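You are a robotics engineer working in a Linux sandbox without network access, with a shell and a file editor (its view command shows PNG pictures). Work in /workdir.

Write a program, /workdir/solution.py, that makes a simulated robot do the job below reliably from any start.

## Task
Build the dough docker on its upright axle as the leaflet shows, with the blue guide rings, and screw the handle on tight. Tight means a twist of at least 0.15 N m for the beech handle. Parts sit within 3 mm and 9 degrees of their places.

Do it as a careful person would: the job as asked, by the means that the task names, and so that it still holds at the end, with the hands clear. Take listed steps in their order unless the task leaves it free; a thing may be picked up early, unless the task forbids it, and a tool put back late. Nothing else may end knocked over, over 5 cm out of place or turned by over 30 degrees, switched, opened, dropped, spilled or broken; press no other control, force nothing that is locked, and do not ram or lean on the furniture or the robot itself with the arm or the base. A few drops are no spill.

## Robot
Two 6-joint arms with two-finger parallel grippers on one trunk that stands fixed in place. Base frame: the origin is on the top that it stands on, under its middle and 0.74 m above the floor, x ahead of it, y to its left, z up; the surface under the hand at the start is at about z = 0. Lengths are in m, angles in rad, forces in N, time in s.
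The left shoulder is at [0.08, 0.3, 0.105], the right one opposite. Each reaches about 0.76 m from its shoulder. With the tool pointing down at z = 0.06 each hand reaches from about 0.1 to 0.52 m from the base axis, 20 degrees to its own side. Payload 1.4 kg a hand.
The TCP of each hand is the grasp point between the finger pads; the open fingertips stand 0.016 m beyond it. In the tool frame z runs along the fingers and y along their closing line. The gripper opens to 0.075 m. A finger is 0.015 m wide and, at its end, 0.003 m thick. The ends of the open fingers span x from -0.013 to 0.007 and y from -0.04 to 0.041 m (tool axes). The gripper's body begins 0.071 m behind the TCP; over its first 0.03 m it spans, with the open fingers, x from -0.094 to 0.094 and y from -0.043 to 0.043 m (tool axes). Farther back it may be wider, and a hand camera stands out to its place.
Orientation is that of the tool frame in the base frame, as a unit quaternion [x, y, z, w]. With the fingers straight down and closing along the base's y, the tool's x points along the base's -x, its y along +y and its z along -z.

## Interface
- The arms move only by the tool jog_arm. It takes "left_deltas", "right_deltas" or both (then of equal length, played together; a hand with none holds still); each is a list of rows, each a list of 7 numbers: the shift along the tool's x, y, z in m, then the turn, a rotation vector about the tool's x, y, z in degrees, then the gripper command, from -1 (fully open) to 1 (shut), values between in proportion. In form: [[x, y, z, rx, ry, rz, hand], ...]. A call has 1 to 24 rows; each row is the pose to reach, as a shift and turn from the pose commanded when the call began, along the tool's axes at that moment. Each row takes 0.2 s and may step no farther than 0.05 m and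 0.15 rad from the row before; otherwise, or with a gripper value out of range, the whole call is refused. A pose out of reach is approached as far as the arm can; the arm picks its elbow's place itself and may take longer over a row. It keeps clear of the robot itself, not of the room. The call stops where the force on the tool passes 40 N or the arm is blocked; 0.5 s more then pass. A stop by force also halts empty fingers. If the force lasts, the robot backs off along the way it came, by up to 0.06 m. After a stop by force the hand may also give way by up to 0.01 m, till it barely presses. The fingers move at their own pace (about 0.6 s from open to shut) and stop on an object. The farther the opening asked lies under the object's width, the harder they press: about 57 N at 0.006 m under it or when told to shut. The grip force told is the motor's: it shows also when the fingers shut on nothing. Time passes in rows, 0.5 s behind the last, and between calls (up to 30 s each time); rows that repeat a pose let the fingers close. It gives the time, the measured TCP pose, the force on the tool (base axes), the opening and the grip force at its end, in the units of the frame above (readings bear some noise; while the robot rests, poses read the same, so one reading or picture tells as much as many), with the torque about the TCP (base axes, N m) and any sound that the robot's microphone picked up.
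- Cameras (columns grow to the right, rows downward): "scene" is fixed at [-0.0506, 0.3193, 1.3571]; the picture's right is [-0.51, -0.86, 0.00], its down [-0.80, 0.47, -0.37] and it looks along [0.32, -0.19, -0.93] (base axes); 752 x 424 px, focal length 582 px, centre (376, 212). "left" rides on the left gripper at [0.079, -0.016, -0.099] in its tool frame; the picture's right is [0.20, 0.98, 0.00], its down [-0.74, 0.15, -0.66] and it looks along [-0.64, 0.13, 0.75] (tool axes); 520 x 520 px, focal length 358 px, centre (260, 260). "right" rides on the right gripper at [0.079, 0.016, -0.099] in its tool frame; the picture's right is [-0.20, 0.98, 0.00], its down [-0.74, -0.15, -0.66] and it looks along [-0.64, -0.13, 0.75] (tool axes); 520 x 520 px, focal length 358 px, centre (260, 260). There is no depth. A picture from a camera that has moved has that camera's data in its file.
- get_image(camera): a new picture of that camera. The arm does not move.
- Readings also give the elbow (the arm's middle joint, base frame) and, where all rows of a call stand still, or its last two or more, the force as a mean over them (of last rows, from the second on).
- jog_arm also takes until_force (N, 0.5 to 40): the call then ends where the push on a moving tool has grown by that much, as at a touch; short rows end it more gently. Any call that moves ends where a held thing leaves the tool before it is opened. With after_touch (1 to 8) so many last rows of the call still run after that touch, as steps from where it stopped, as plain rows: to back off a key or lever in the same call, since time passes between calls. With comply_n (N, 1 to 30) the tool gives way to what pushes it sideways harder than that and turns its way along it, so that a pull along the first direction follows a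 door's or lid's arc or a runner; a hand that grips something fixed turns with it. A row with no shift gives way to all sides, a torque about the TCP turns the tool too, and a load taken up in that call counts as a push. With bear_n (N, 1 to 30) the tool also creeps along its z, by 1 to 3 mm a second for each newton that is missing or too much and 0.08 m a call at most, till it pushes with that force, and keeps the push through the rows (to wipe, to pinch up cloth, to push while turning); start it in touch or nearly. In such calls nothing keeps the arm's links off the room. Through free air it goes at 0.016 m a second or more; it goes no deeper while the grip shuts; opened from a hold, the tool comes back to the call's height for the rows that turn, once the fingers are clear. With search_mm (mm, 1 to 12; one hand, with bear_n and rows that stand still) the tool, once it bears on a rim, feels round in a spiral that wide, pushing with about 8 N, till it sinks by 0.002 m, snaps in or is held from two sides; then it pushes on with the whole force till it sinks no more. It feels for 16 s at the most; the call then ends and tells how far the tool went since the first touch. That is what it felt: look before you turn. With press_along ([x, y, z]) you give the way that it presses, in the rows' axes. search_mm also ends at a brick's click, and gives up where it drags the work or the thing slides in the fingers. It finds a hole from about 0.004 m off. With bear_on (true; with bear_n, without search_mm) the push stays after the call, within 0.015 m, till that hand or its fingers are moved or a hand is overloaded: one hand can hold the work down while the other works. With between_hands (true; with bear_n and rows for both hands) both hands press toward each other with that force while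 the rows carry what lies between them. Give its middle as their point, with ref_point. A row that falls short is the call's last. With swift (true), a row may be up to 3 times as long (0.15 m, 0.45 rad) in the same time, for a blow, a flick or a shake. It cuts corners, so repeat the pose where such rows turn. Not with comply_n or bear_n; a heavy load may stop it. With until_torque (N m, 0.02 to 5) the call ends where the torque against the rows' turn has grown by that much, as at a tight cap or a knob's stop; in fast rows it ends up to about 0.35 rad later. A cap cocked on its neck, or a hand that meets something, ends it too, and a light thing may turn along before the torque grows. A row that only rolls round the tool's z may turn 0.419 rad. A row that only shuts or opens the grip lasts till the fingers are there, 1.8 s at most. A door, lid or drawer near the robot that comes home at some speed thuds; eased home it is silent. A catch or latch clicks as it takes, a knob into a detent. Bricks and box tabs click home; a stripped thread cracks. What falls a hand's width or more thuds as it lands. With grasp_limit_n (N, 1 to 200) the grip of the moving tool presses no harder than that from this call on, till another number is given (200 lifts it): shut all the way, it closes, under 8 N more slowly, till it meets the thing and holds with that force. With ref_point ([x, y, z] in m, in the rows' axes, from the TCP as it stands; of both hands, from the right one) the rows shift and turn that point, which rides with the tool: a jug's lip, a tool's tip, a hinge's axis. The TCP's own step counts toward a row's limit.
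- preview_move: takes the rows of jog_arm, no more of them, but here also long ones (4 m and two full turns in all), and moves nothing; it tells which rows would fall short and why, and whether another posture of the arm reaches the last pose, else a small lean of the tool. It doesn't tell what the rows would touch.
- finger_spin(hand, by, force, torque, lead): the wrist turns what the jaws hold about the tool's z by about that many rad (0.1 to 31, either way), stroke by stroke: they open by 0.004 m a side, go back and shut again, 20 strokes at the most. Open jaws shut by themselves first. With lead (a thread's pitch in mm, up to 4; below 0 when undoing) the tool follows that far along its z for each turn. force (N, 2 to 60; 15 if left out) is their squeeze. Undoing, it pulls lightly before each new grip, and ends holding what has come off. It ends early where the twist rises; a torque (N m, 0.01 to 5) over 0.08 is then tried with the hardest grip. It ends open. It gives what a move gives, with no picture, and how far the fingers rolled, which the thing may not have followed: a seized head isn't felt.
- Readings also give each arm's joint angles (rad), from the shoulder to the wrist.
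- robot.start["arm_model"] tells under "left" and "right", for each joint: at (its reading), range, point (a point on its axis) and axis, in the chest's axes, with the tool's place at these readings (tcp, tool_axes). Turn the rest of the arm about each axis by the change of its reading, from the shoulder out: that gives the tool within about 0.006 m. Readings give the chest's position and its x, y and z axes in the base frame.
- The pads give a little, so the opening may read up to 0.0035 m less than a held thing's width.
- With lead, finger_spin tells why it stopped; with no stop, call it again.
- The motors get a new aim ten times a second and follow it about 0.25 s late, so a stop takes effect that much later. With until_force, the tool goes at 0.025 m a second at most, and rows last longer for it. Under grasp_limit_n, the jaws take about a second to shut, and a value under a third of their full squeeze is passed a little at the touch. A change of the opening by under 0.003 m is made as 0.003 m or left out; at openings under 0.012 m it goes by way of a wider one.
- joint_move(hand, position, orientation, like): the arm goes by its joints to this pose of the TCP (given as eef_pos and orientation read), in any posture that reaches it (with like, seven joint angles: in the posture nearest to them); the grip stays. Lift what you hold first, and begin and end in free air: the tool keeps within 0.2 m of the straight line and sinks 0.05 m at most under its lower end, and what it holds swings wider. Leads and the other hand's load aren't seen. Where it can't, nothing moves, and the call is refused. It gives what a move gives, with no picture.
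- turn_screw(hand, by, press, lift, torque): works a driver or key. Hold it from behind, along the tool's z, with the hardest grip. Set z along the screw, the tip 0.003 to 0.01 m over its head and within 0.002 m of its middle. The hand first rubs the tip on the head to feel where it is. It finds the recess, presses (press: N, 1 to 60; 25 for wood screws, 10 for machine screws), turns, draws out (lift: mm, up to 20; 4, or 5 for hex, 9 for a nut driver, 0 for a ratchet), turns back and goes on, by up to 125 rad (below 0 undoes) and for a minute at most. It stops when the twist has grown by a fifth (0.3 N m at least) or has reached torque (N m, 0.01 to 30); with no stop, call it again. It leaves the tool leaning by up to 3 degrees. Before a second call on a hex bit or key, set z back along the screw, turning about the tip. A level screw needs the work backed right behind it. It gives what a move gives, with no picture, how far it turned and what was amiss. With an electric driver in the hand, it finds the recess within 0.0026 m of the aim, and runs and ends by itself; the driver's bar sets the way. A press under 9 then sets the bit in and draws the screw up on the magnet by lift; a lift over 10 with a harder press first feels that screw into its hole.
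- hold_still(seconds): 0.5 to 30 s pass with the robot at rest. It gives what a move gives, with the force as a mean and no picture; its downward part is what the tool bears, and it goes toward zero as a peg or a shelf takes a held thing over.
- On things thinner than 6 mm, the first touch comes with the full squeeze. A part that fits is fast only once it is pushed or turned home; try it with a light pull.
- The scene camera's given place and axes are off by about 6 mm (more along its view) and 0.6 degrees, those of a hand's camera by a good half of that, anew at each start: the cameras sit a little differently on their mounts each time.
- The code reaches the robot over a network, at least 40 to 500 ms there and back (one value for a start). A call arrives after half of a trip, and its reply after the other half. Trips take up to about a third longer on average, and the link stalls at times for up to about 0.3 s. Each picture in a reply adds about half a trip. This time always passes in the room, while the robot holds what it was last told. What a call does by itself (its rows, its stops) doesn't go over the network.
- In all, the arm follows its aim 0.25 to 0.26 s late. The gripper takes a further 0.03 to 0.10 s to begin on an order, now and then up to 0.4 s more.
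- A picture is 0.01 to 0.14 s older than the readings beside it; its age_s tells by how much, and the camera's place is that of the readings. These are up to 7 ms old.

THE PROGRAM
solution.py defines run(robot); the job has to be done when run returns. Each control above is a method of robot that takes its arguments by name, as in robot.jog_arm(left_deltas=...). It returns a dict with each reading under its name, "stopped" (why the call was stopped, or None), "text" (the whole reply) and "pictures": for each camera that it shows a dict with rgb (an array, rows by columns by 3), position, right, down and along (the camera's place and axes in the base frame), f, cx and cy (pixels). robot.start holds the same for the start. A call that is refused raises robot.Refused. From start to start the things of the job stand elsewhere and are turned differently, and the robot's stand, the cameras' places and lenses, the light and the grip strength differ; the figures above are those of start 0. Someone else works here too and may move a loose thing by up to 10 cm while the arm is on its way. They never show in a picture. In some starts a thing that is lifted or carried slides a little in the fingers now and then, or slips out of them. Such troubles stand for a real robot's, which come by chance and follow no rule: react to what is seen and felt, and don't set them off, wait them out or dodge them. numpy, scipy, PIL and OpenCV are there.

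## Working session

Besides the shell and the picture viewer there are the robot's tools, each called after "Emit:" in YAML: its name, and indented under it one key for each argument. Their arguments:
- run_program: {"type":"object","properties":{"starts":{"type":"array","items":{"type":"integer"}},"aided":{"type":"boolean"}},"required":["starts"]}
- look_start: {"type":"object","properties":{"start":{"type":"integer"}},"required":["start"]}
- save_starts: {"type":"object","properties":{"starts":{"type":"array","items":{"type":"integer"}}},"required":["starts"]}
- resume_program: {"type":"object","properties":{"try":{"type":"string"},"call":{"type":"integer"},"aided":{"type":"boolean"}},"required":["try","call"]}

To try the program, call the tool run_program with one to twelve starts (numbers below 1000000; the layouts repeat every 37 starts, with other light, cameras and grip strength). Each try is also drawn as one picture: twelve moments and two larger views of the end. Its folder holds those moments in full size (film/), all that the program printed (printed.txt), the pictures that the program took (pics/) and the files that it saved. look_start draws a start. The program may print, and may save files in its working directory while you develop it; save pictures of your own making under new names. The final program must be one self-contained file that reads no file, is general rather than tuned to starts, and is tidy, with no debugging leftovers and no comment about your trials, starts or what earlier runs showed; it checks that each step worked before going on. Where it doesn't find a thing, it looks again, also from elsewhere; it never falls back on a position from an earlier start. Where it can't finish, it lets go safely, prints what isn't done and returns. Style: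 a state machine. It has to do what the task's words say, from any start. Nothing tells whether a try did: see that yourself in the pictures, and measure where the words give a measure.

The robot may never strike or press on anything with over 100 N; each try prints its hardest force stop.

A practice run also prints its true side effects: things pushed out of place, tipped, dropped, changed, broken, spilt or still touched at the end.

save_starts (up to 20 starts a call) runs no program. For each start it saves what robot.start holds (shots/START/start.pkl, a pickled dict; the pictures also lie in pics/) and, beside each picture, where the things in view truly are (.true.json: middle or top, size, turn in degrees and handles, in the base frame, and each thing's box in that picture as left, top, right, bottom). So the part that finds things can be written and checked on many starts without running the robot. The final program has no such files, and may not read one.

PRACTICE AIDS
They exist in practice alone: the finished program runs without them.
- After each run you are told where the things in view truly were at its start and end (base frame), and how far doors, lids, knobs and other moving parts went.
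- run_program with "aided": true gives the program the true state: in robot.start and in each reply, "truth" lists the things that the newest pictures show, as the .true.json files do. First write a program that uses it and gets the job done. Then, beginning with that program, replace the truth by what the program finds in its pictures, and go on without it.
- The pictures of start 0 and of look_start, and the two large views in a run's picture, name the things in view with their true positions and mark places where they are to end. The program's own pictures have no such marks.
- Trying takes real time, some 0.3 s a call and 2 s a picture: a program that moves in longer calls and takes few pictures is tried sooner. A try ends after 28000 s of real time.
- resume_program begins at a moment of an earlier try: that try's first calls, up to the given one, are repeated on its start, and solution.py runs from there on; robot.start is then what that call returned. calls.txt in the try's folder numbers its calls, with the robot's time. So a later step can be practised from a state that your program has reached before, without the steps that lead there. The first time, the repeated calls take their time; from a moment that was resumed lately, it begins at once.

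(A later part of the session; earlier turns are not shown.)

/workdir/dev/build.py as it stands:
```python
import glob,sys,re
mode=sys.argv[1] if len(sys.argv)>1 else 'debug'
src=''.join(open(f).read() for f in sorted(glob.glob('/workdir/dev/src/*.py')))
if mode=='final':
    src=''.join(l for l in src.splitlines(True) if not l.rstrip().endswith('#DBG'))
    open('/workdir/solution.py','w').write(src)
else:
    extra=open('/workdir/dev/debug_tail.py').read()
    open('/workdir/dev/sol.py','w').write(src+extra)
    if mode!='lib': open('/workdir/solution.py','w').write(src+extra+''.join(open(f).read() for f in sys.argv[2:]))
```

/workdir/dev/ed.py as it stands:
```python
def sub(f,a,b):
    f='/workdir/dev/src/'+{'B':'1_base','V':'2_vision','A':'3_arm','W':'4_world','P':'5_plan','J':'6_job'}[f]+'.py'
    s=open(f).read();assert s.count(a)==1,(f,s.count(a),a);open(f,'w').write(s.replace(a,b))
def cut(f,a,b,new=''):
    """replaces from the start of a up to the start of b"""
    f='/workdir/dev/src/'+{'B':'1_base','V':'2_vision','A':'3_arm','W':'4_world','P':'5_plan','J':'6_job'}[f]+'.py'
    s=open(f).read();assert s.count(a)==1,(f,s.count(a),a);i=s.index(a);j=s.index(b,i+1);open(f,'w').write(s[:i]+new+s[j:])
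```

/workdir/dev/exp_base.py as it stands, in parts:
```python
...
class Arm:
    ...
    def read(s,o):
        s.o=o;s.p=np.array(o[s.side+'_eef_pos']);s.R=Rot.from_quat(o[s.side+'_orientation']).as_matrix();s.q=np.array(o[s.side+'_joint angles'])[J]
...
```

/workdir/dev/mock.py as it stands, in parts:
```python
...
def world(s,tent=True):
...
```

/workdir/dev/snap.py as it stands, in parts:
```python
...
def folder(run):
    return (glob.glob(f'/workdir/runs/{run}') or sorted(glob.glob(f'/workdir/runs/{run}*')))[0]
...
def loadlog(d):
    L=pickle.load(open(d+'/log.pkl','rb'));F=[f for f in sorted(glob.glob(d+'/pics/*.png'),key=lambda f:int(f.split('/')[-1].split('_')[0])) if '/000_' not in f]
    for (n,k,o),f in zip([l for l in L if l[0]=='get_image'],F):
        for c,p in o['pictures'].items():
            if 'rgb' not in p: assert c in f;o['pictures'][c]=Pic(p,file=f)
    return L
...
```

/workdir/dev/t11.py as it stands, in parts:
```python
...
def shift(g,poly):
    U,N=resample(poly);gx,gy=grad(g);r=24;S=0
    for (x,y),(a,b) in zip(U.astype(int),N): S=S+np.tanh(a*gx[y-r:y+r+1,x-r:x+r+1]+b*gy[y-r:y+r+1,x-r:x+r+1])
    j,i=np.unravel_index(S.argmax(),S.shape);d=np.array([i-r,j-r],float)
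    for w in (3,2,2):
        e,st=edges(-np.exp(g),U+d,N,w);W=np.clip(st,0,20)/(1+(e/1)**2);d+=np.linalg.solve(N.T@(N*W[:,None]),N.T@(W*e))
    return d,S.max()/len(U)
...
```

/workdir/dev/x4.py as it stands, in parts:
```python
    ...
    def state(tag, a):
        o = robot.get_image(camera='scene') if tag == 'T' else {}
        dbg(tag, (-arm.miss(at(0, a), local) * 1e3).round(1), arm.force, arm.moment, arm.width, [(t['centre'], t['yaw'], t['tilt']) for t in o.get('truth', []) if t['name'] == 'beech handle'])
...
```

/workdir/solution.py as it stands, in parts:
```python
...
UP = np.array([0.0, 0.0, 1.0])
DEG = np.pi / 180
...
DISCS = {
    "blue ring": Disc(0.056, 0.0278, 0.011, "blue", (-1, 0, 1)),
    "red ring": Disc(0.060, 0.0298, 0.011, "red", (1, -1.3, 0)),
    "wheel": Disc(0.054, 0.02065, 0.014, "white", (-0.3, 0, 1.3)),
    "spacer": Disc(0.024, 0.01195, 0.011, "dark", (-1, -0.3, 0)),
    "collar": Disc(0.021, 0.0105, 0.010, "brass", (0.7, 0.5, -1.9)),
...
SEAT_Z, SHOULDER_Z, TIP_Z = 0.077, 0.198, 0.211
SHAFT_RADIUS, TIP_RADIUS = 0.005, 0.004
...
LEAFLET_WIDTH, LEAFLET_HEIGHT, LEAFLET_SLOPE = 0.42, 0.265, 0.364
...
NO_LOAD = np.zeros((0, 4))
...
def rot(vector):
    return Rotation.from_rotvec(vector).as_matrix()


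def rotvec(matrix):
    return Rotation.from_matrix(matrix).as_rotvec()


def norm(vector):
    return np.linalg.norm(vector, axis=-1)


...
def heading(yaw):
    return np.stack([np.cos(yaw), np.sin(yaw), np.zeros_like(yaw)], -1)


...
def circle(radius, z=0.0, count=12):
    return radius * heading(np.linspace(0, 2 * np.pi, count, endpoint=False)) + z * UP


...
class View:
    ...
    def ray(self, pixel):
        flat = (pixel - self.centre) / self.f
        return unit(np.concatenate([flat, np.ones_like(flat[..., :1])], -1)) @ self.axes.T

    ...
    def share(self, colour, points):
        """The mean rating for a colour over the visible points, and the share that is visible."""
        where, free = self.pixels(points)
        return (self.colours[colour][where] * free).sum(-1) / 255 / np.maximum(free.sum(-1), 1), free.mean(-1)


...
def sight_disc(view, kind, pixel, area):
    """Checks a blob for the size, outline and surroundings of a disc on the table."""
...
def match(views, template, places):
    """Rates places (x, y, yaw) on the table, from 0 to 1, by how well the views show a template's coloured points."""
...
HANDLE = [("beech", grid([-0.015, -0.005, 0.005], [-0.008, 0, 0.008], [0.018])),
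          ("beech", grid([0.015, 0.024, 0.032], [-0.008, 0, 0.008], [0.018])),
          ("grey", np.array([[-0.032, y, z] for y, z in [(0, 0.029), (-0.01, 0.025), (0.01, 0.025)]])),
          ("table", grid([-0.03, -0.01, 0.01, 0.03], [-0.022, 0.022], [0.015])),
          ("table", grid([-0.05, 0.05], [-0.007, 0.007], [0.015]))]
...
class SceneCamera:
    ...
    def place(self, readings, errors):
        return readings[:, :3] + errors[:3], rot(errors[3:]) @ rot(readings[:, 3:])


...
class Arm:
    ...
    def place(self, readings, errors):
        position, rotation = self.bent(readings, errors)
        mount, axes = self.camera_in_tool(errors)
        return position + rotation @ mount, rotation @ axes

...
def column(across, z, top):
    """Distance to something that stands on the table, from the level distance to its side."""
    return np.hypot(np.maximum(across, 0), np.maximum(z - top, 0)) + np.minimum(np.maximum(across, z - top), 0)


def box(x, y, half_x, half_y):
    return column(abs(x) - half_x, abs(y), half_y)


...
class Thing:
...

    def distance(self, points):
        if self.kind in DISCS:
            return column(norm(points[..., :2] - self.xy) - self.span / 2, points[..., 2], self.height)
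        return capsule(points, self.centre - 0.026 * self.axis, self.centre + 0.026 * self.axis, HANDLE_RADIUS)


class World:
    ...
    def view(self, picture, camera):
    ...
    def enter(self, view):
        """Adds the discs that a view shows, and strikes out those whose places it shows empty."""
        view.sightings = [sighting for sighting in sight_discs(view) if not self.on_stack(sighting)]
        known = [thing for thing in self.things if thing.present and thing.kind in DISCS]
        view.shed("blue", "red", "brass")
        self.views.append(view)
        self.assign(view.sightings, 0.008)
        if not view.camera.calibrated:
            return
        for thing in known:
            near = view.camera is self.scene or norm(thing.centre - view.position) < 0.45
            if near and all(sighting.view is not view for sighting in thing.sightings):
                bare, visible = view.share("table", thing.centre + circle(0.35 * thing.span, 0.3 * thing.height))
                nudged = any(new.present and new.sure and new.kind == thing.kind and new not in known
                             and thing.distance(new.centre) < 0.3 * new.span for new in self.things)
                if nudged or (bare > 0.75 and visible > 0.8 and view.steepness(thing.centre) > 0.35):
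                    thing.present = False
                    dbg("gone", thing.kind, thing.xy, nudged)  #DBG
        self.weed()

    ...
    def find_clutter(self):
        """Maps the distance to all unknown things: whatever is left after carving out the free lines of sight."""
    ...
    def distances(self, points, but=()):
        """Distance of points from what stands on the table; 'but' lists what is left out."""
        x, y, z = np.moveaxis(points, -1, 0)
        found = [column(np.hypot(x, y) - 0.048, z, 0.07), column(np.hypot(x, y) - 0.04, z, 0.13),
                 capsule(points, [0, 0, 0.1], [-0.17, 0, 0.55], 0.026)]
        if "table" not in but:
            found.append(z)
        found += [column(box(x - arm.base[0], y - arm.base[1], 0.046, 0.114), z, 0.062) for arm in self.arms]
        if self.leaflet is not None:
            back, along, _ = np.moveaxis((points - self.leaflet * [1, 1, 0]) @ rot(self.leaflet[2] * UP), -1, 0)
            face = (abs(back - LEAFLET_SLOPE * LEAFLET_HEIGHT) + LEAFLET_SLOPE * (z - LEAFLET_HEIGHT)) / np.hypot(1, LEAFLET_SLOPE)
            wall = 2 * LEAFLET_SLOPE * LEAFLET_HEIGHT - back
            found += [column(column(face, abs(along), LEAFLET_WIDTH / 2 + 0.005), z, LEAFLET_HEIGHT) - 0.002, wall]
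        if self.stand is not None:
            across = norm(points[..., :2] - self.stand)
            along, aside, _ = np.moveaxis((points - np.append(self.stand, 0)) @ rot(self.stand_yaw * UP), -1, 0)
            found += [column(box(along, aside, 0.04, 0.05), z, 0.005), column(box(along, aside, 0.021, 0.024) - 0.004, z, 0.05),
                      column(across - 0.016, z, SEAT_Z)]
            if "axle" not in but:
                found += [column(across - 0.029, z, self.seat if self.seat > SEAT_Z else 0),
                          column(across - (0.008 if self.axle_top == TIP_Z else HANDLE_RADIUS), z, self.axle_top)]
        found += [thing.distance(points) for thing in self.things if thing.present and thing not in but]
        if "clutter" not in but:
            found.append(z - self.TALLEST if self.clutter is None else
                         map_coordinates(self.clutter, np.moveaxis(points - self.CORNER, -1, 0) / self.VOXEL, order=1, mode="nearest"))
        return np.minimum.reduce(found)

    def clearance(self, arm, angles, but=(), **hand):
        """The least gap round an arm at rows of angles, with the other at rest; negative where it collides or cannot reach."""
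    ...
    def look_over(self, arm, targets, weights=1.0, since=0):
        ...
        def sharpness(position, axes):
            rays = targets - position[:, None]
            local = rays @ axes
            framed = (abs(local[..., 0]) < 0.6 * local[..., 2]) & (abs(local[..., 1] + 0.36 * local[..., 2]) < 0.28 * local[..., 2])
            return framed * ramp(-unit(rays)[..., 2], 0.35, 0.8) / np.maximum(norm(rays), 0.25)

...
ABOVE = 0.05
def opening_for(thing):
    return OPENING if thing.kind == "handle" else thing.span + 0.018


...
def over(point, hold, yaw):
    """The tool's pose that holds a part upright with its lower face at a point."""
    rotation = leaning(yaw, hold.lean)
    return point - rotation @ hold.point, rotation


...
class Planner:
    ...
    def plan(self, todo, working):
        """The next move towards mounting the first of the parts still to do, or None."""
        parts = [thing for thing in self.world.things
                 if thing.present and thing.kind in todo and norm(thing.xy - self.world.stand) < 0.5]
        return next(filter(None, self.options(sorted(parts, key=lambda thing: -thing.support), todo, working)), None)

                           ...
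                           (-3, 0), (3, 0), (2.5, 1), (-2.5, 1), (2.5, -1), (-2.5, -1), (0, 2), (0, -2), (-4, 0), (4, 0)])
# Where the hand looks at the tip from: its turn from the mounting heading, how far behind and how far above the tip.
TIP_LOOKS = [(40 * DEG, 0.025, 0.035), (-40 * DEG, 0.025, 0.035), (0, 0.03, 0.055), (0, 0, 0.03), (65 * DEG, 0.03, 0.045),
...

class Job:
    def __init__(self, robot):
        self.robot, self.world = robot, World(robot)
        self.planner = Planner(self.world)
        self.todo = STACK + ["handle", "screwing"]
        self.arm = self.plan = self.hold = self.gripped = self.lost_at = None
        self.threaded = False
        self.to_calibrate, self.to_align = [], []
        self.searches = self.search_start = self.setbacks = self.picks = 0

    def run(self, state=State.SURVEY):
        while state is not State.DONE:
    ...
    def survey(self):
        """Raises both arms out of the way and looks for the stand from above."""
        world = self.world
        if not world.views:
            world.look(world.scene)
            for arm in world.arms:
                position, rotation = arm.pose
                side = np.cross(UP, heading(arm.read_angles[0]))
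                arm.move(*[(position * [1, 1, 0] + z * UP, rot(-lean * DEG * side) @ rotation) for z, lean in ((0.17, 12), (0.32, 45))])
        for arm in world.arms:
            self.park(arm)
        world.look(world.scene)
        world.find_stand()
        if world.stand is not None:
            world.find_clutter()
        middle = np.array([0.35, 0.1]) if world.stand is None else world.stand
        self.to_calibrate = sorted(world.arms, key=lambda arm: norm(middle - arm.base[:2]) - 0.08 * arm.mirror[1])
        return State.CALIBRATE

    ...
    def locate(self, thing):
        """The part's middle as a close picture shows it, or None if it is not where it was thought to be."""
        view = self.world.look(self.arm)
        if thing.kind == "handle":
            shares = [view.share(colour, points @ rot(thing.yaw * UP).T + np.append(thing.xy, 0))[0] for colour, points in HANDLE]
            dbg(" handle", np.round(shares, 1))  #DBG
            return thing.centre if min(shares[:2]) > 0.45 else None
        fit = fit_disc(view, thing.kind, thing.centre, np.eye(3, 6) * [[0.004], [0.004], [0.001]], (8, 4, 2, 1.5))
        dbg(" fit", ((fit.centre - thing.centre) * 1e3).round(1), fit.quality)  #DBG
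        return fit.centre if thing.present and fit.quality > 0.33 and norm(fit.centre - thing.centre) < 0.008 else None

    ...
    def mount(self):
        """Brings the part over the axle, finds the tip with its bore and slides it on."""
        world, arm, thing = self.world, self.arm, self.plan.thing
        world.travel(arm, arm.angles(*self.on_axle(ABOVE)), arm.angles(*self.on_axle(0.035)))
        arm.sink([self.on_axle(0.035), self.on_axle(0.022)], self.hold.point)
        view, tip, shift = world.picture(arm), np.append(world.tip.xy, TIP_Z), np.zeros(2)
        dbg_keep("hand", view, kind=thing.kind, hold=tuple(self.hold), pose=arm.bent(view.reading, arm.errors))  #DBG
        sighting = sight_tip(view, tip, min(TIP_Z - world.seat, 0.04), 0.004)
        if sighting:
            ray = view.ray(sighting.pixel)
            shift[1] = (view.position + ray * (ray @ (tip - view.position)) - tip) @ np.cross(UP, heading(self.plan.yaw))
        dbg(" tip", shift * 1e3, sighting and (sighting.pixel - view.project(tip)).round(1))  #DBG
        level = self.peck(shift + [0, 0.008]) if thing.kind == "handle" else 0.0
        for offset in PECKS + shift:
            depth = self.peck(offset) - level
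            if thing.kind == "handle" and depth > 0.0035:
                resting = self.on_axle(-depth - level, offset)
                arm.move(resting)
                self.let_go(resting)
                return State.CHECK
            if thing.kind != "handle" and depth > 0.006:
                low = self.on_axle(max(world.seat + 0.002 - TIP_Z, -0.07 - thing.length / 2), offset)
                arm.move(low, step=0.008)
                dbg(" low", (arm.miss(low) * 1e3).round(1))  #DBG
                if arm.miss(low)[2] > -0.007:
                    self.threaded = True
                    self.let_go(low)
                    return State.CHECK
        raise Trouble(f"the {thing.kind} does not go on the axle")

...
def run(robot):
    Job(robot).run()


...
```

```bash
cd /workdir/dev; cat > e3.py <<'EOF'
from ed import *
sub('J','''            shares = [view.share(colour, points @ rot(thing.yaw * UP).T + np.append(thing.xy, 0))[0] for colour, points in HANDLE]
''','''            halves = [points @ rot(thing.yaw * UP).T + np.append(thing.xy, 0) for _, points in HANDLE[:2]]
            shares = [view.share("beech", points)[0] for points in halves]
''')
sub('J','min(shares[:2]) > 0.45','min(shares) > 0.3')
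sub('J','''        if world.stand is not None:
            world.find_clutter()
        middle = np.array([0.35, 0.1]) if world.stand is None else world.stand
        self.to_calibrate = sorted(world.arms, key=lambda arm: norm(middle - arm.base[:2]) - 0.08 * arm.mirror[1])
''','''        self.to_calibrate = list(world.arms)
        if world.stand is not None:
            world.find_clutter()
            self.to_calibrate.sort(key=lambda arm: norm(world.stand - arm.base[:2]) - 0.08 * arm.mirror[1])
''')
EOF
python e3.py; python build.py final; for m in pyflakes pycodestyle black pylint ruff vulture; do python -c "import $m" 2>/dev/null && echo have $m; done; wc -l ../solution.py; awk 'length>120{n++} END{print n" lines over 120"}' ../solution.py; python - <<'EOF'
import ast,re,collections
s=open('/workdir/solution.py').read();t=ast.parse(s)
words=collections.Counter(re.findall(r'[A-Za-z_]\w*',s))
names=set()
for n in ast.walk(t):
    if isinstance(n,(ast.FunctionDef,ast.ClassDef)): names.add(n.name)
    if isinstance(n,ast.Attribute) and isinstance(n.ctx,ast.Store): names.add(n.attr)
    if isinstance(n,ast.Name) and isinstance(n.ctx,ast.Store): names.add(n.id)
    if isinstance(n,ast.alias): names.add((n.asname or n.name))
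loads=collections.Counter([n.id for n in ast.walk(t) if isinstance(n,ast.Name) and isinstance(n.ctx,ast.Load)]+[n.attr for n in ast.walk(t) if isinstance(n,ast.Attribute) and isinstance(n.ctx,ast.Load)])
print('never read:',sorted(n for n in names if not loads[n]))
for f in ast.walk(t):
    if isinstance(f,ast.FunctionDef):
        st={n.id for n in ast.walk(f) if isinstance(n,ast.Name) and isinstance(n.ctx,ast.Store)}|{a.arg for a in f.args.args}
        ld={n.id for n in ast.walk(f) if isinstance(n,ast.Name) and isinstance(n.ctx,ast.Load)}
        if st-ld-{'_','self'}: print(f.name,st-ld-{'_','self'})
EOF
grep -n "dbg\|DBG" ../solution.py
```

```text
1768 ../solution.py
35 lines over 120
never read: ['_', '__init__', 'align', 'check', 'choose', 'finish', 'pick', 'recover', 'release', 'screw', 'search', 'slip', 'survey']
```

```bash
cd /workdir/dev; for f in src/*.py; do awk -v f=$(basename $f .py) 'length>120 && !/#DBG$/{print f":"FNR": "$0}' $f; done
```

```text
2_vision:198:             whole = sight_disc(view, kind, np.array([moments["m10"], moments["m01"]]) / moments["m00"] + 0.5, moments["m00"])
2_vision:240:     rims = np.vstack([circle(TIP_RADIUS - 0.001, 0, 24), circle(TIP_RADIUS, -0.001, 24), circle(TIP_RADIUS, -0.008, 24)])
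3_arm:80: FINGERTIP_OUTLINES = [np.array([[114.4, 235.8], [121.6, 228.9], [155.0, 190.4], [161.8, 191.5], [161.1, 217.8], [153.9, 259.4]]),
3_arm:111:         self.read = np.array(reply[self.side + "_eef_pos"]), Rotation.from_quat(reply[self.side + "_orientation"]).as_matrix()
3_arm:199:             pixels = np.vstack([a + (b - a) * (np.arange(n)[:, None] + 0.5) / n for a, b, n in zip(outline, outline[1:], counts)])
3_arm:221:             rows = [[*(rotation.T @ (p - position)).tolist(), *(rotvec(rotation.T @ r) / DEG).tolist(), grip] for p, r in batch]
3_arm:247:         costs = [max(norm(b[0] - a[0]) / step, norm(rotvec(b[1] @ a[1].T)) / turn, 1e-6) for a, b in zip(poses, poses[1:])]
4_world:134:             rivals = [(norm(np.cross(thing.centre - view.position, ray)), index) for index, thing in enumerate(self.things)
4_world:135:                       if thing.present and thing.kind == sighting.kind and all(s.view is not view for s in thing.sightings)]
4_world:149:             if thing.sightings and any(other.distance(thing.centre) < 0.15 * thing.span for other in things[index + 1:]):
4_world:183:             seen = [(index, s) for index, thing in enumerate(things) for s in thing.sightings if s.view.camera is camera]
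4_world:206:         start = np.concatenate([camera.errors / camera.spread for camera in cameras] + [100 * thing.xy for thing in things])
4_world:235:         places = places[match(self.views, [("white", circle(0.012, 0.004, 6)), ("table", circle(0.012, 0, 6))], places) > 0.4]
4_world:243:         """Measures the axle's tip in the hand cameras' views and calibrates the arms by it; tells how many of an arm's views agree."""
4_world:305:             face = (abs(back - LEAFLET_SLOPE * LEAFLET_HEIGHT) + LEAFLET_SLOPE * (z - LEAFLET_HEIGHT)) / np.hypot(1, LEAFLET_SLOPE)
4_world:311:             found += [column(box(along, aside, 0.04, 0.05), z, 0.005), column(box(along, aside, 0.021, 0.024) - 0.004, z, 0.05),
4_world:319:                          map_coordinates(self.clutter, np.moveaxis(points - self.CORNER, -1, 0) / self.VOXEL, order=1, mode="nearest"))
4_world:323:         """The least gap round an arm at rows of angles, with the other at rest; negative where it collides or cannot reach."""
4_world:343:         drawn = arm.links.angles(position - back[:, None] * rotation[..., 2] + up[:, None] * UP, rotation)[back + up > 0]
4_world:393:             framed = (abs(local[..., 0]) < 0.6 * local[..., 2]) & (abs(local[..., 1] + 0.36 * local[..., 2]) < 0.28 * local[..., 2])
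4_world:402:         ratings = (sharpness(*arm.place(np.pad(angles, [(0, 0), (0, 1)]), arm.errors)) * weights / (1 + seen) ** 1.5).sum(1)
5_plan:122:         gaps = np.min([self.world.clearance(arm, angles, but=(thing, "table", *but), opening=opening_for(thing), load=NO_LOAD)
5_plan:135:             poses = [over(tip + height * UP, hold, yaws) for height in (ABOVE, 0, -0.015 if kind == "handle" else -0.075)]
5_plan:168:         costs = abs(norm(cells - base) - 0.33) / 0.05 + norm(cells - thing.centre) / 0.3 - np.minimum(room, 0.06) / 0.015
6_job:24: PECKS = 0.0016 * np.array([(0, 0), (-1, 0), (1, 0), (0, 1), (0, -1), (-2, 0), (2, 0), (1.2, 1), (-1.2, 1), (1.2, -1), (-1.2, -1),
6_job:25:                            (-3, 0), (3, 0), (2.5, 1), (-2.5, 1), (2.5, -1), (-2.5, -1), (0, 2), (0, -2), (-4, 0), (4, 0)])
6_job:27: TIP_LOOKS = [(40 * DEG, 0.025, 0.035), (-40 * DEG, 0.025, 0.035), (0, 0.03, 0.055), (0, 0, 0.03), (65 * DEG, 0.03, 0.045),
6_job:28:              (-65 * DEG, 0.03, 0.045), (20 * DEG, 0, 0.035), (-20 * DEG, 0, 0.035), (10 * DEG, 0.05, 0.04), (0, 0.015, 0.02)]
6_job:86:                 arm.move(*[(position * [1, 1, 0] + z * UP, rot(-lean * DEG * side) @ rotation) for z, lean in ((0.17, 12), (0.32, 45))])
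6_job:115:         sightings = [s for thing in world.things if len(thing.sightings) > 1 for s in thing.sightings if s.view.camera is arm]
6_job:277:         arm.load = np.array([[*(self.hold.point + upright(self.hold) * station), thing.span / 2 + 0.002] for station in stations])
6_job:314:         return self.plan.yaw is not None and norm((position + rotation @ self.hold.point)[:2] - self.world.tip.xy) < 0.015
6_job:335:             shift[1] = (view.position + ray * (ray @ (tip - view.position)) - tip) @ np.cross(UP, heading(self.plan.yaw))
6_job:362:         """Looks whether the part is in its place; one that was felt to slide down the axle counts even if it is not seen."""
6_job:436:         print(f"The handle took {turned / 2 / np.pi:.1f} turns and a twist of {twists[-1] - np.median(twists):.2f} N m.")
```

```bash
cd /workdir/dev; cp -r src src_bak_024; cat > e4.py <<'EOF'
from ed import *
sub('V','''            whole = sight_disc(view, kind, np.array([moments["m10"], moments["m01"]]) / moments["m00"] + 0.5, moments["m00"])
''','''            middle = np.array([moments["m10"], moments["m01"]]) / moments["m00"] + 0.5
            whole = sight_disc(view, kind, middle, moments["m00"])
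''')
sub('V','''    rims = np.vstack([circle(TIP_RADIUS - 0.001, 0, 24), circle(TIP_RADIUS, -0.001, 24), circle(TIP_RADIUS, -0.008, 24)])
''','''    rims = np.vstack([circle(TIP_RADIUS - inset, z, 24) for inset, z in ((0.001, 0), (0, -0.001), (0, -0.008))])
''')
sub('A','''FINGERTIP_OUTLINES = [np.array([[114.4, 235.8], [121.6, 228.9], [155.0, 190.4], [161.8, 191.5], [161.1, 217.8], [153.9, 259.4]]),
                      np.array([[342.2, 289.9], [346.8, 249.2], [356.4, 227.2], [363.4, 226.8], [392.8, 273.2]])]
''','''FINGERTIP_OUTLINES = [
    np.array([[114.4, 235.8], [121.6, 228.9], [155.0, 190.4], [161.8, 191.5], [161.1, 217.8], [153.9, 259.4]]),
    np.array([[342.2, 289.9], [346.8, 249.2], [356.4, 227.2], [363.4, 226.8], [392.8, 273.2]]),
]
''')
sub('A','''        self.read = np.array(reply[self.side + "_eef_pos"]), Rotation.from_quat(reply[self.side + "_orientation"]).as_matrix()
''','''        rotation = Rotation.from_quat(reply[self.side + "_orientation"]).as_matrix()
        self.read = np.array(reply[self.side + "_eef_pos"]), rotation
''')
sub('A','''            pixels = np.vstack([a + (b - a) * (np.arange(n)[:, None] + 0.5) / n for a, b, n in zip(outline, outline[1:], counts)])
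''','''            pixels = np.vstack([start + (end - start) * (np.arange(count)[:, None] + 0.5) / count
                                for start, end, count in zip(outline, outline[1:], counts)])
''')
sub('A','''(rotvec(rotation.T @ r) / DEG).tolist(), grip] for p, r in batch]
''','''(rotvec(rotation.T @ r) / DEG).tolist(), grip]
                    for p, r in batch]
''')
sub('A','''/ turn, 1e-6) for a, b in zip(poses, poses[1:])]
''','''/ turn, 1e-6)
                 for a, b in zip(poses, poses[1:])]
''')
sub('W','''            rivals = [(norm(np.cross(thing.centre - view.position, ray)), index) for index, thing in enumerate(self.things)
                      if thing.present and thing.kind == sighting.kind and all(s.view is not view for s in thing.sightings)]
''','''            rivals = [(norm(np.cross(thing.centre - view.position, ray)), index)
                      for index, thing in enumerate(self.things)
                      if thing.present and thing.kind == sighting.kind and not thing.seen_in(view)]
''')
sub('W','if near and all(sighting.view is not view for sighting in thing.sightings):','if near and not thing.seen_in(view):')
sub('W','''    def distance(self, points):
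        if self.kind in DISCS:''','''    def seen_in(self, view):
        return any(sighting.view is view for sighting in self.sightings)

    def distance(self, points):
        if self.kind in DISCS:''')
sub('W','''            if thing.sightings and any(other.distance(thing.centre) < 0.15 * thing.span for other in things[index + 1:]):
''','''            better = things[index + 1:]
            if thing.sightings and any(other.distance(thing.centre) < 0.15 * thing.span for other in better):
''')
sub('W','''for s in thing.sightings if s.view.camera is camera]
''','''for s in thing.sightings
                    if s.view.camera is camera]
''')
sub('W','''        start = np.concatenate([camera.errors / camera.spread for camera in cameras] + [100 * thing.xy for thing in things])
''','''        start = np.concatenate([camera.errors / camera.spread for camera in cameras]
                               + [100 * thing.xy for thing in things])
''')
sub('W','''        places = places[match(self.views, [("white", circle(0.012, 0.004, 6)), ("table", circle(0.012, 0, 6))], places) > 0.4]
''','''        paper_edge = [("white", circle(0.012, 0.004, 6)), ("table", circle(0.012, 0, 6))]
        places = places[match(self.views, paper_edge, places) > 0.4]
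''')
sub('W','''"""Measures the axle's tip in the hand cameras' views and calibrates the arms by it; tells how many of an arm's views agree."""''','''"""Measures the axle's tip and calibrates the arms by it; tells how many of an arm's views agree on it."""''')
sub('W','''            face = (abs(back - LEAFLET_SLOPE * LEAFLET_HEIGHT) + LEAFLET_SLOPE * (z - LEAFLET_HEIGHT)) / np.hypot(1, LEAFLET_SLOPE)
            wall = 2 * LEAFLET_SLOPE * LEAFLET_HEIGHT - back
''','''            ridge = LEAFLET_SLOPE * LEAFLET_HEIGHT
            face = (abs(back - ridge) + LEAFLET_SLOPE * z - ridge) / np.hypot(1, LEAFLET_SLOPE)
            wall = 2 * ridge - back
''')
sub('W','''z, 0.005), column(box(along, aside, 0.021, 0.024) - 0.004, z, 0.05),
                      column(across - 0.016, z, SEAT_Z)]''','''z, 0.005),
                      column(box(along, aside, 0.021, 0.024) - 0.004, z, 0.05), column(across - 0.016, z, SEAT_Z)]''')
sub('W','''            found.append(z - self.TALLEST if self.clutter is None else
                         map_coordinates(self.clutter, np.moveaxis(points - self.CORNER, -1, 0) / self.VOXEL, order=1, mode="nearest"))
''','''            voxels = np.moveaxis(points - self.CORNER, -1, 0) / self.VOXEL
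            found.append(z - self.TALLEST if self.clutter is None else
                         map_coordinates(self.clutter, voxels, order=1, mode="nearest"))
''')
sub('W','''"""The least gap round an arm at rows of angles, with the other at rest; negative where it collides or cannot reach."""''','''"""The least gap round an arm at rows of angles, the other at rest; negative also where it cannot reach."""''')
sub('W','''        drawn = arm.links.angles(position - back[:, None] * rotation[..., 2] + up[:, None] * UP, rotation)[back + up > 0]
''','''        position = position - back[:, None] * rotation[..., 2] + up[:, None] * UP
        drawn = arm.links.angles(position, rotation)[back + up > 0]
''')
sub('W','''            local = rays @ axes
            framed = (abs(local[..., 0]) < 0.6 * local[..., 2]) & (abs(local[..., 1] + 0.36 * local[..., 2]) < 0.28 * local[..., 2])
''','''            right, down, depth = np.moveaxis(rays @ axes, -1, 0)
            framed = (abs(right) < 0.6 * depth) & (abs(down + 0.36 * depth) < 0.28 * depth)
''')
sub('W','''        ratings = (sharpness(*arm.place(np.pad(angles, [(0, 0), (0, 1)]), arm.errors)) * weights / (1 + seen) ** 1.5).sum(1)
''','''        cameras = arm.place(np.pad(angles, [(0, 0), (0, 1)]), arm.errors)
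        ratings = (sharpness(*cameras) * weights / (1 + seen) ** 1.5).sum(1)
''')
sub('P','''        gaps = np.min([self.world.clearance(arm, angles, but=(thing, "table", *but), opening=opening_for(thing), load=NO_LOAD)
''','''        gaps = np.min([self.world.clearance(arm, angles, (thing, "table", *but), opening=opening_for(thing), load=NO_LOAD)
''')
sub('P','''        gaps = np.min([self.world.clearance(arm, angles, (thing, "table", *but), opening=opening_for(thing), load=NO_LOAD)
                       for angles in (low, high)], 0)
''','''        but, opening = (thing, "table", *but), opening_for(thing)
        gaps = np.minimum(*[self.world.clearance(arm, at, but, opening=opening, load=NO_LOAD) for at in (low, high)])
''')
sub('P','''            poses = [over(tip + height * UP, hold, yaws) for height in (ABOVE, 0, -0.015 if kind == "handle" else -0.075)]
''','''            lowest = -0.015 if kind == "handle" else -0.075
            poses = [over(tip + height * UP, hold, yaws) for height in (ABOVE, 0, lowest)]
''')
sub('P','''        costs = abs(norm(cells - base) - 0.33) / 0.05 + norm(cells - thing.centre) / 0.3 - np.minimum(room, 0.06) / 0.015
''','''        costs = (abs(norm(cells - base) - 0.33) / 0.05 + norm(cells - thing.centre) / 0.3
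                 - np.minimum(room, 0.06) / 0.015)
''')
cut('J','PECKS = 0.0016','# Where the hand looks','''PECKS = 0.0016 * np.array([(0, 0), (-1, 0), (1, 0), (0, 1), (0, -1), (-2, 0), (2, 0),
                           (1.2, 1), (-1.2, 1), (1.2, -1), (-1.2, -1), (-3, 0), (3, 0),
                           (2.5, 1), (-2.5, 1), (2.5, -1), (-2.5, -1), (0, 2), (0, -2), (-4, 0), (4, 0)])
''')
cut('J','TIP_LOOKS = [','class Job:','''TIP_LOOKS = np.array([(40, 25, 35), (-40, 25, 35), (0, 30, 55), (0, 0, 30), (65, 30, 45), (-65, 30, 45),
                      (20, 0, 35), (-20, 0, 35), (10, 50, 40), (0, 15, 20)]) * [DEG, 0.001, 0.001]


''')
sub('J','class Job:\n','''class Job:
    """The state machine: each state is the method of its name, and returns the next state."""

''')
sub('J','''rot(-lean * DEG * side) @ rotation) for z, lean in ((0.17, 12), (0.32, 45))])
''','''rot(-lean * DEG * side) @ rotation)
                           for z, lean in ((0.17, 12), (0.32, 45))])
''')
sub('J','''for s in thing.sightings if s.view.camera is arm]
''','''for s in thing.sightings
                     if s.view.camera is arm]
''')
sub('J','''thing.span / 2 + 0.002] for station in stations])
''','''thing.span / 2 + 0.002]
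                             for station in stations])
''')
sub('J','''        return self.plan.yaw is not None and norm((position + rotation @ self.hold.point)[:2] - self.world.tip.xy) < 0.015
''','''        part = position + rotation @ self.hold.point
        return self.plan.yaw is not None and norm(part[:2] - self.world.tip.xy) < 0.015
''')
sub('J','''            ray = view.ray(sighting.pixel)
            shift[1] = (view.position + ray * (ray @ (tip - view.position)) - tip) @ np.cross(UP, heading(self.plan.yaw))
''','''            ray = view.ray(sighting.pixel)
            seen = view.position + ray * (ray @ (tip - view.position))
            shift[1] = (seen - tip) @ np.cross(UP, heading(self.plan.yaw))
''')
sub('J','''"""Looks whether the part is in its place; one that was felt to slide down the axle counts even if it is not seen."""''','''"""Looks whether the part is in its place; one that was felt to slide down the axle counts even if hidden."""''')
sub('J','''        print(f"The handle took {turned / 2 / np.pi:.1f} turns and a twist of {twists[-1] - np.median(twists):.2f} N m.")
''','''        twist = twists[-1] - np.median(twists)
        print(f"The handle took {turned / 2 / np.pi:.1f} turns and a twist of {twist:.2f} N m.")
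''')
EOF
python e4.py; python build.py lib; python build.py final; awk 'length>120' ../solution.py; OMP_NUM_THREADS=2 python sim.py 1 0 5 15 | cut -c1-200; sed -n '/^class Job/,/^    # -- looking/p' ../solution.py
```

```text
0 100 8s 284 0.09 lr llllllrrrlr right 65 108.2052 120   
5 105 7s 291 0.09 r rrrrrrrrrrrr r~han right 70 95.1648 120   
15 115 10s 308 0.08 l lllllllllllll l~spa l~han left 45 67.9607 60   
class Job:
    """The state machine: each state is the method of its name, and returns the next state."""

    def __init__(self, robot):
        self.robot, self.world = robot, World(robot)
        self.planner = Planner(self.world)
        self.todo = STACK + ["handle", "screwing"]
        self.arm = self.plan = self.hold = self.gripped = self.lost_at = None
        self.threaded = False
        self.to_calibrate, self.to_align = [], []
        self.searches = self.search_start = self.setbacks = self.picks = 0

    def run(self, state=State.SURVEY):
        while state is not State.DONE:
            try:
                state = getattr(self, state.name.lower())()
            except (Trouble, self.robot.Refused) as trouble:
                print(f"{state.name.lower()}: {trouble}")
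                state = self.after(state, trouble)
        print("Not done: " + ", ".join(self.todo) if self.todo else "The docker is built and its handle is tight.")

    def after(self, state, trouble):
        """The state that follows a trouble."""
        if state in (State.FINISH, State.RELEASE):
            return State.RELEASE if state is State.FINISH else State.DONE
        if isinstance(trouble, Slipped):
            return State.SLIP
        if state is State.PICK:
            self.planner.block(self.arm, grasp_pose(self.plan.thing, self.plan.grasp))
        self.setbacks += 1
        return State.RECOVER if self.setbacks < 8 else State.FINISH

    def use(self, arm):
        """Makes an arm the working one, once the other is out of the way."""
        if self.arm not in (None, arm):
            self.park(self.arm)
        self.arm = arm

    def park(self, arm):
        self.world.travel(arm, arm.rest)

    def progress(self):
        self.todo.pop(0)
        self.setbacks = self.picks = 0

    # -- looking round
```

```bash
cd /workdir/dev; cat > e5.py <<'EOF'
from ed import *
sub('J','except (Trouble, self.robot.Refused) as trouble:','except (Trouble, self.robot.Refused, ValueError) as trouble:')
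EOF
python e5.py; python build.py lib; sed -n 1,70p snap.py
```

```text
# snap.py RUN CALL : rebuilds the Job of an earlier try at the last state boundary with <= CALL calls made; writes state.pkl
import sys,glob,pickle,types,io
class Halt(BaseException): pass
class Refused(Exception): pass
class Replay:
    def __init__(s,L): s.L=L;s.i=0;s.start=L[0][2];s.Refused=Refused
    def __getattr__(s,n):
        if n.startswith('__'): raise AttributeError(n)
        def g(**k):
            s.i+=1
            if s.i>=len(s.L): raise Halt()
            assert s.L[s.i][0]==n,(s.i,n,s.L[s.i][0])
            o=s.L[s.i][2]
            if 'refused' in o: raise Refused(o['refused'])
            return o
        return g
def folder(run):
    return (glob.glob(f'/workdir/runs/{run}') or sorted(glob.glob(f'/workdir/runs/{run}*')))[0]
class Pic(dict):
    def __missing__(s,k):
        import cv2
        return cv2.imread(s['file'])[...,::-1].copy()
def loadlog(d):
    L=pickle.load(open(d+'/log.pkl','rb'));F=[f for f in sorted(glob.glob(d+'/pics/*.png'),key=lambda f:int(f.split('/')[-1].split('_')[0])) if '/000_' not in f]
    for (n,k,o),f in zip([l for l in L if l[0]=='get_image'],F):
        for c,p in o['pictures'].items():
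            if 'rgb' not in p: assert c in f;o['pictures'][c]=Pic(p,file=f)
    return L
def build(run,call):
    d=folder(run);L=loadlog(d)
    m=types.ModuleType('snapmod');sys.modules['snapmod']=m;exec(compile(open(d+'/solution.py').read(),d+'/solution.py','exec'),m.__dict__)
    r=Replay(L);got={}
    import os
    if os.path.exists(d+'/state_in.pkl'):
        job,first=load(d+'/state_in.pkl',m.__dict__,r)
    else: job,first=m.Job(r),None
    def dbg(*a):
        if a[0]=='==' and r.i>=call:
            got['state']=a[1];raise Halt()
        if a[0]=='things' or a[0]=='==': pass
    m.dbg=dbg
    oview=m.World.view
    def view(s,*a,**k):
        v=oview(s,*a,**k);v.call=r.i;return v
    m.World.view=view
    try: job.run(*([m.State[first]] if first else []))
    except Halt: pass
    return job,got.get('state'),r,L
class P(pickle.Pickler):
    def persistent_id(s,o): return 'robot' if isinstance(o,Replay) else None
def load(path,space,robot):
    class U(pickle.Unpickler):
        def find_class(s,mod,name): return space[name] if mod=='snapmod' else super().find_class(mod,name)
        def persistent_load(s,p): return robot
    return U(open(path,'rb')).load()
def current(run,call):
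    """The Job of an earlier try, in the classes of the current sol.py."""
    import sol
    job,state,r,L=build(run,call);b=io.BytesIO();P(b).dump((job,state));open('/tmp/cur.pkl','wb').write(b.getvalue())
    job,state=load('/tmp/cur.pkl',sol.__dict__,r);return job,state,r,L
if __name__=='__main__':
    job,state,r,L=build(sys.argv[1],int(sys.argv[2]))
    P(open('/workdir/dev/state.pkl','wb')).dump((job,state));print('state',state,'after call',r.i,job.todo)
```

```bash
cd /workdir/dev; python build.py final; cat > t72.py <<'EOF'
import snap,sys,types,numpy as np
L=snap.loadlog(snap.folder(sys.argv[1]))
m=types.ModuleType('fin');exec(compile(open('/workdir/solution.py').read(),'solution.py','exec'),m.__dict__)
class R(snap.Replay):
    worst=0
    def jog_arm(s,**k):
        n,old,o=s.L[s.i+1];s.i+=1;assert n=='jog_arm',(s.i,n)
        for key,v in k.items():
            a,b=np.array(v),np.array(old[key]);assert a.shape==b.shape,(s.i,a.shape,b.shape)
            R.worst=max(R.worst,abs(a-b).max())
        return o
r=R(L)
try: m.run(r)
except (snap.Halt,AssertionError) as e: print('ended',repr(e))
print(r.i,len(L)-1,R.worst)
EOF
OMP_NUM_THREADS=1 timeout 560 python t72.py 023_start241 & OMP_NUM_THREADS=1 timeout 560 python t72.py 023_start252; wait; python -c "
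import random; r=random.SystemRandom(); s=[]
while len(s)<12:
    n=r.randrange(1000,1000000)
    if n%37 not in [k%37 for k in s]: s.append(n)
print(s,[k%37 for k in s])"
```

```text
ended AssertionError((371, 'get_image'))
371 529 0
ended AssertionError((361, 'get_image'))
361 519 0
[468104, 570596, 717189, 978738, 92636, 321839, 799646, 621140, 176957, 311722, 636855, 342926] [17, 19, 18, 14, 25, 13, 2, 21, 23, 34, 11, 10]
```

```bash
cd /workdir/dev; grep -E "^\[(369|370|371)\]" /workdir/runs/023_start241/out.txt | cut -c1-100; grep -E "^\[(359|360|361)\]" /workdir/runs/023_start252/out.txt | cut -c1-100; grep -n "dbg_keep" src/6_job.py | cut -c1-120; md5sum ../solution.py; cp ../solution.py final_a.py
```

```text
[371] == CHECK ['handle']
[361] == CHECK ['handle']
338:        dbg_keep("hand", view, kind=thing.kind, hold=tuple(self.hold), pose=arm.bent(view.reading, arm.errors))  #DB
374:            dbg_keep("stands", world.picture(arm), tip=world.tip.xy)  #DBG
437:        dbg_keep("screwed", world.picture(arm), tip=world.tip.xy)  #DBG
e4a4301e7108ed130ed9fca1f1300577  ../solution.py
```

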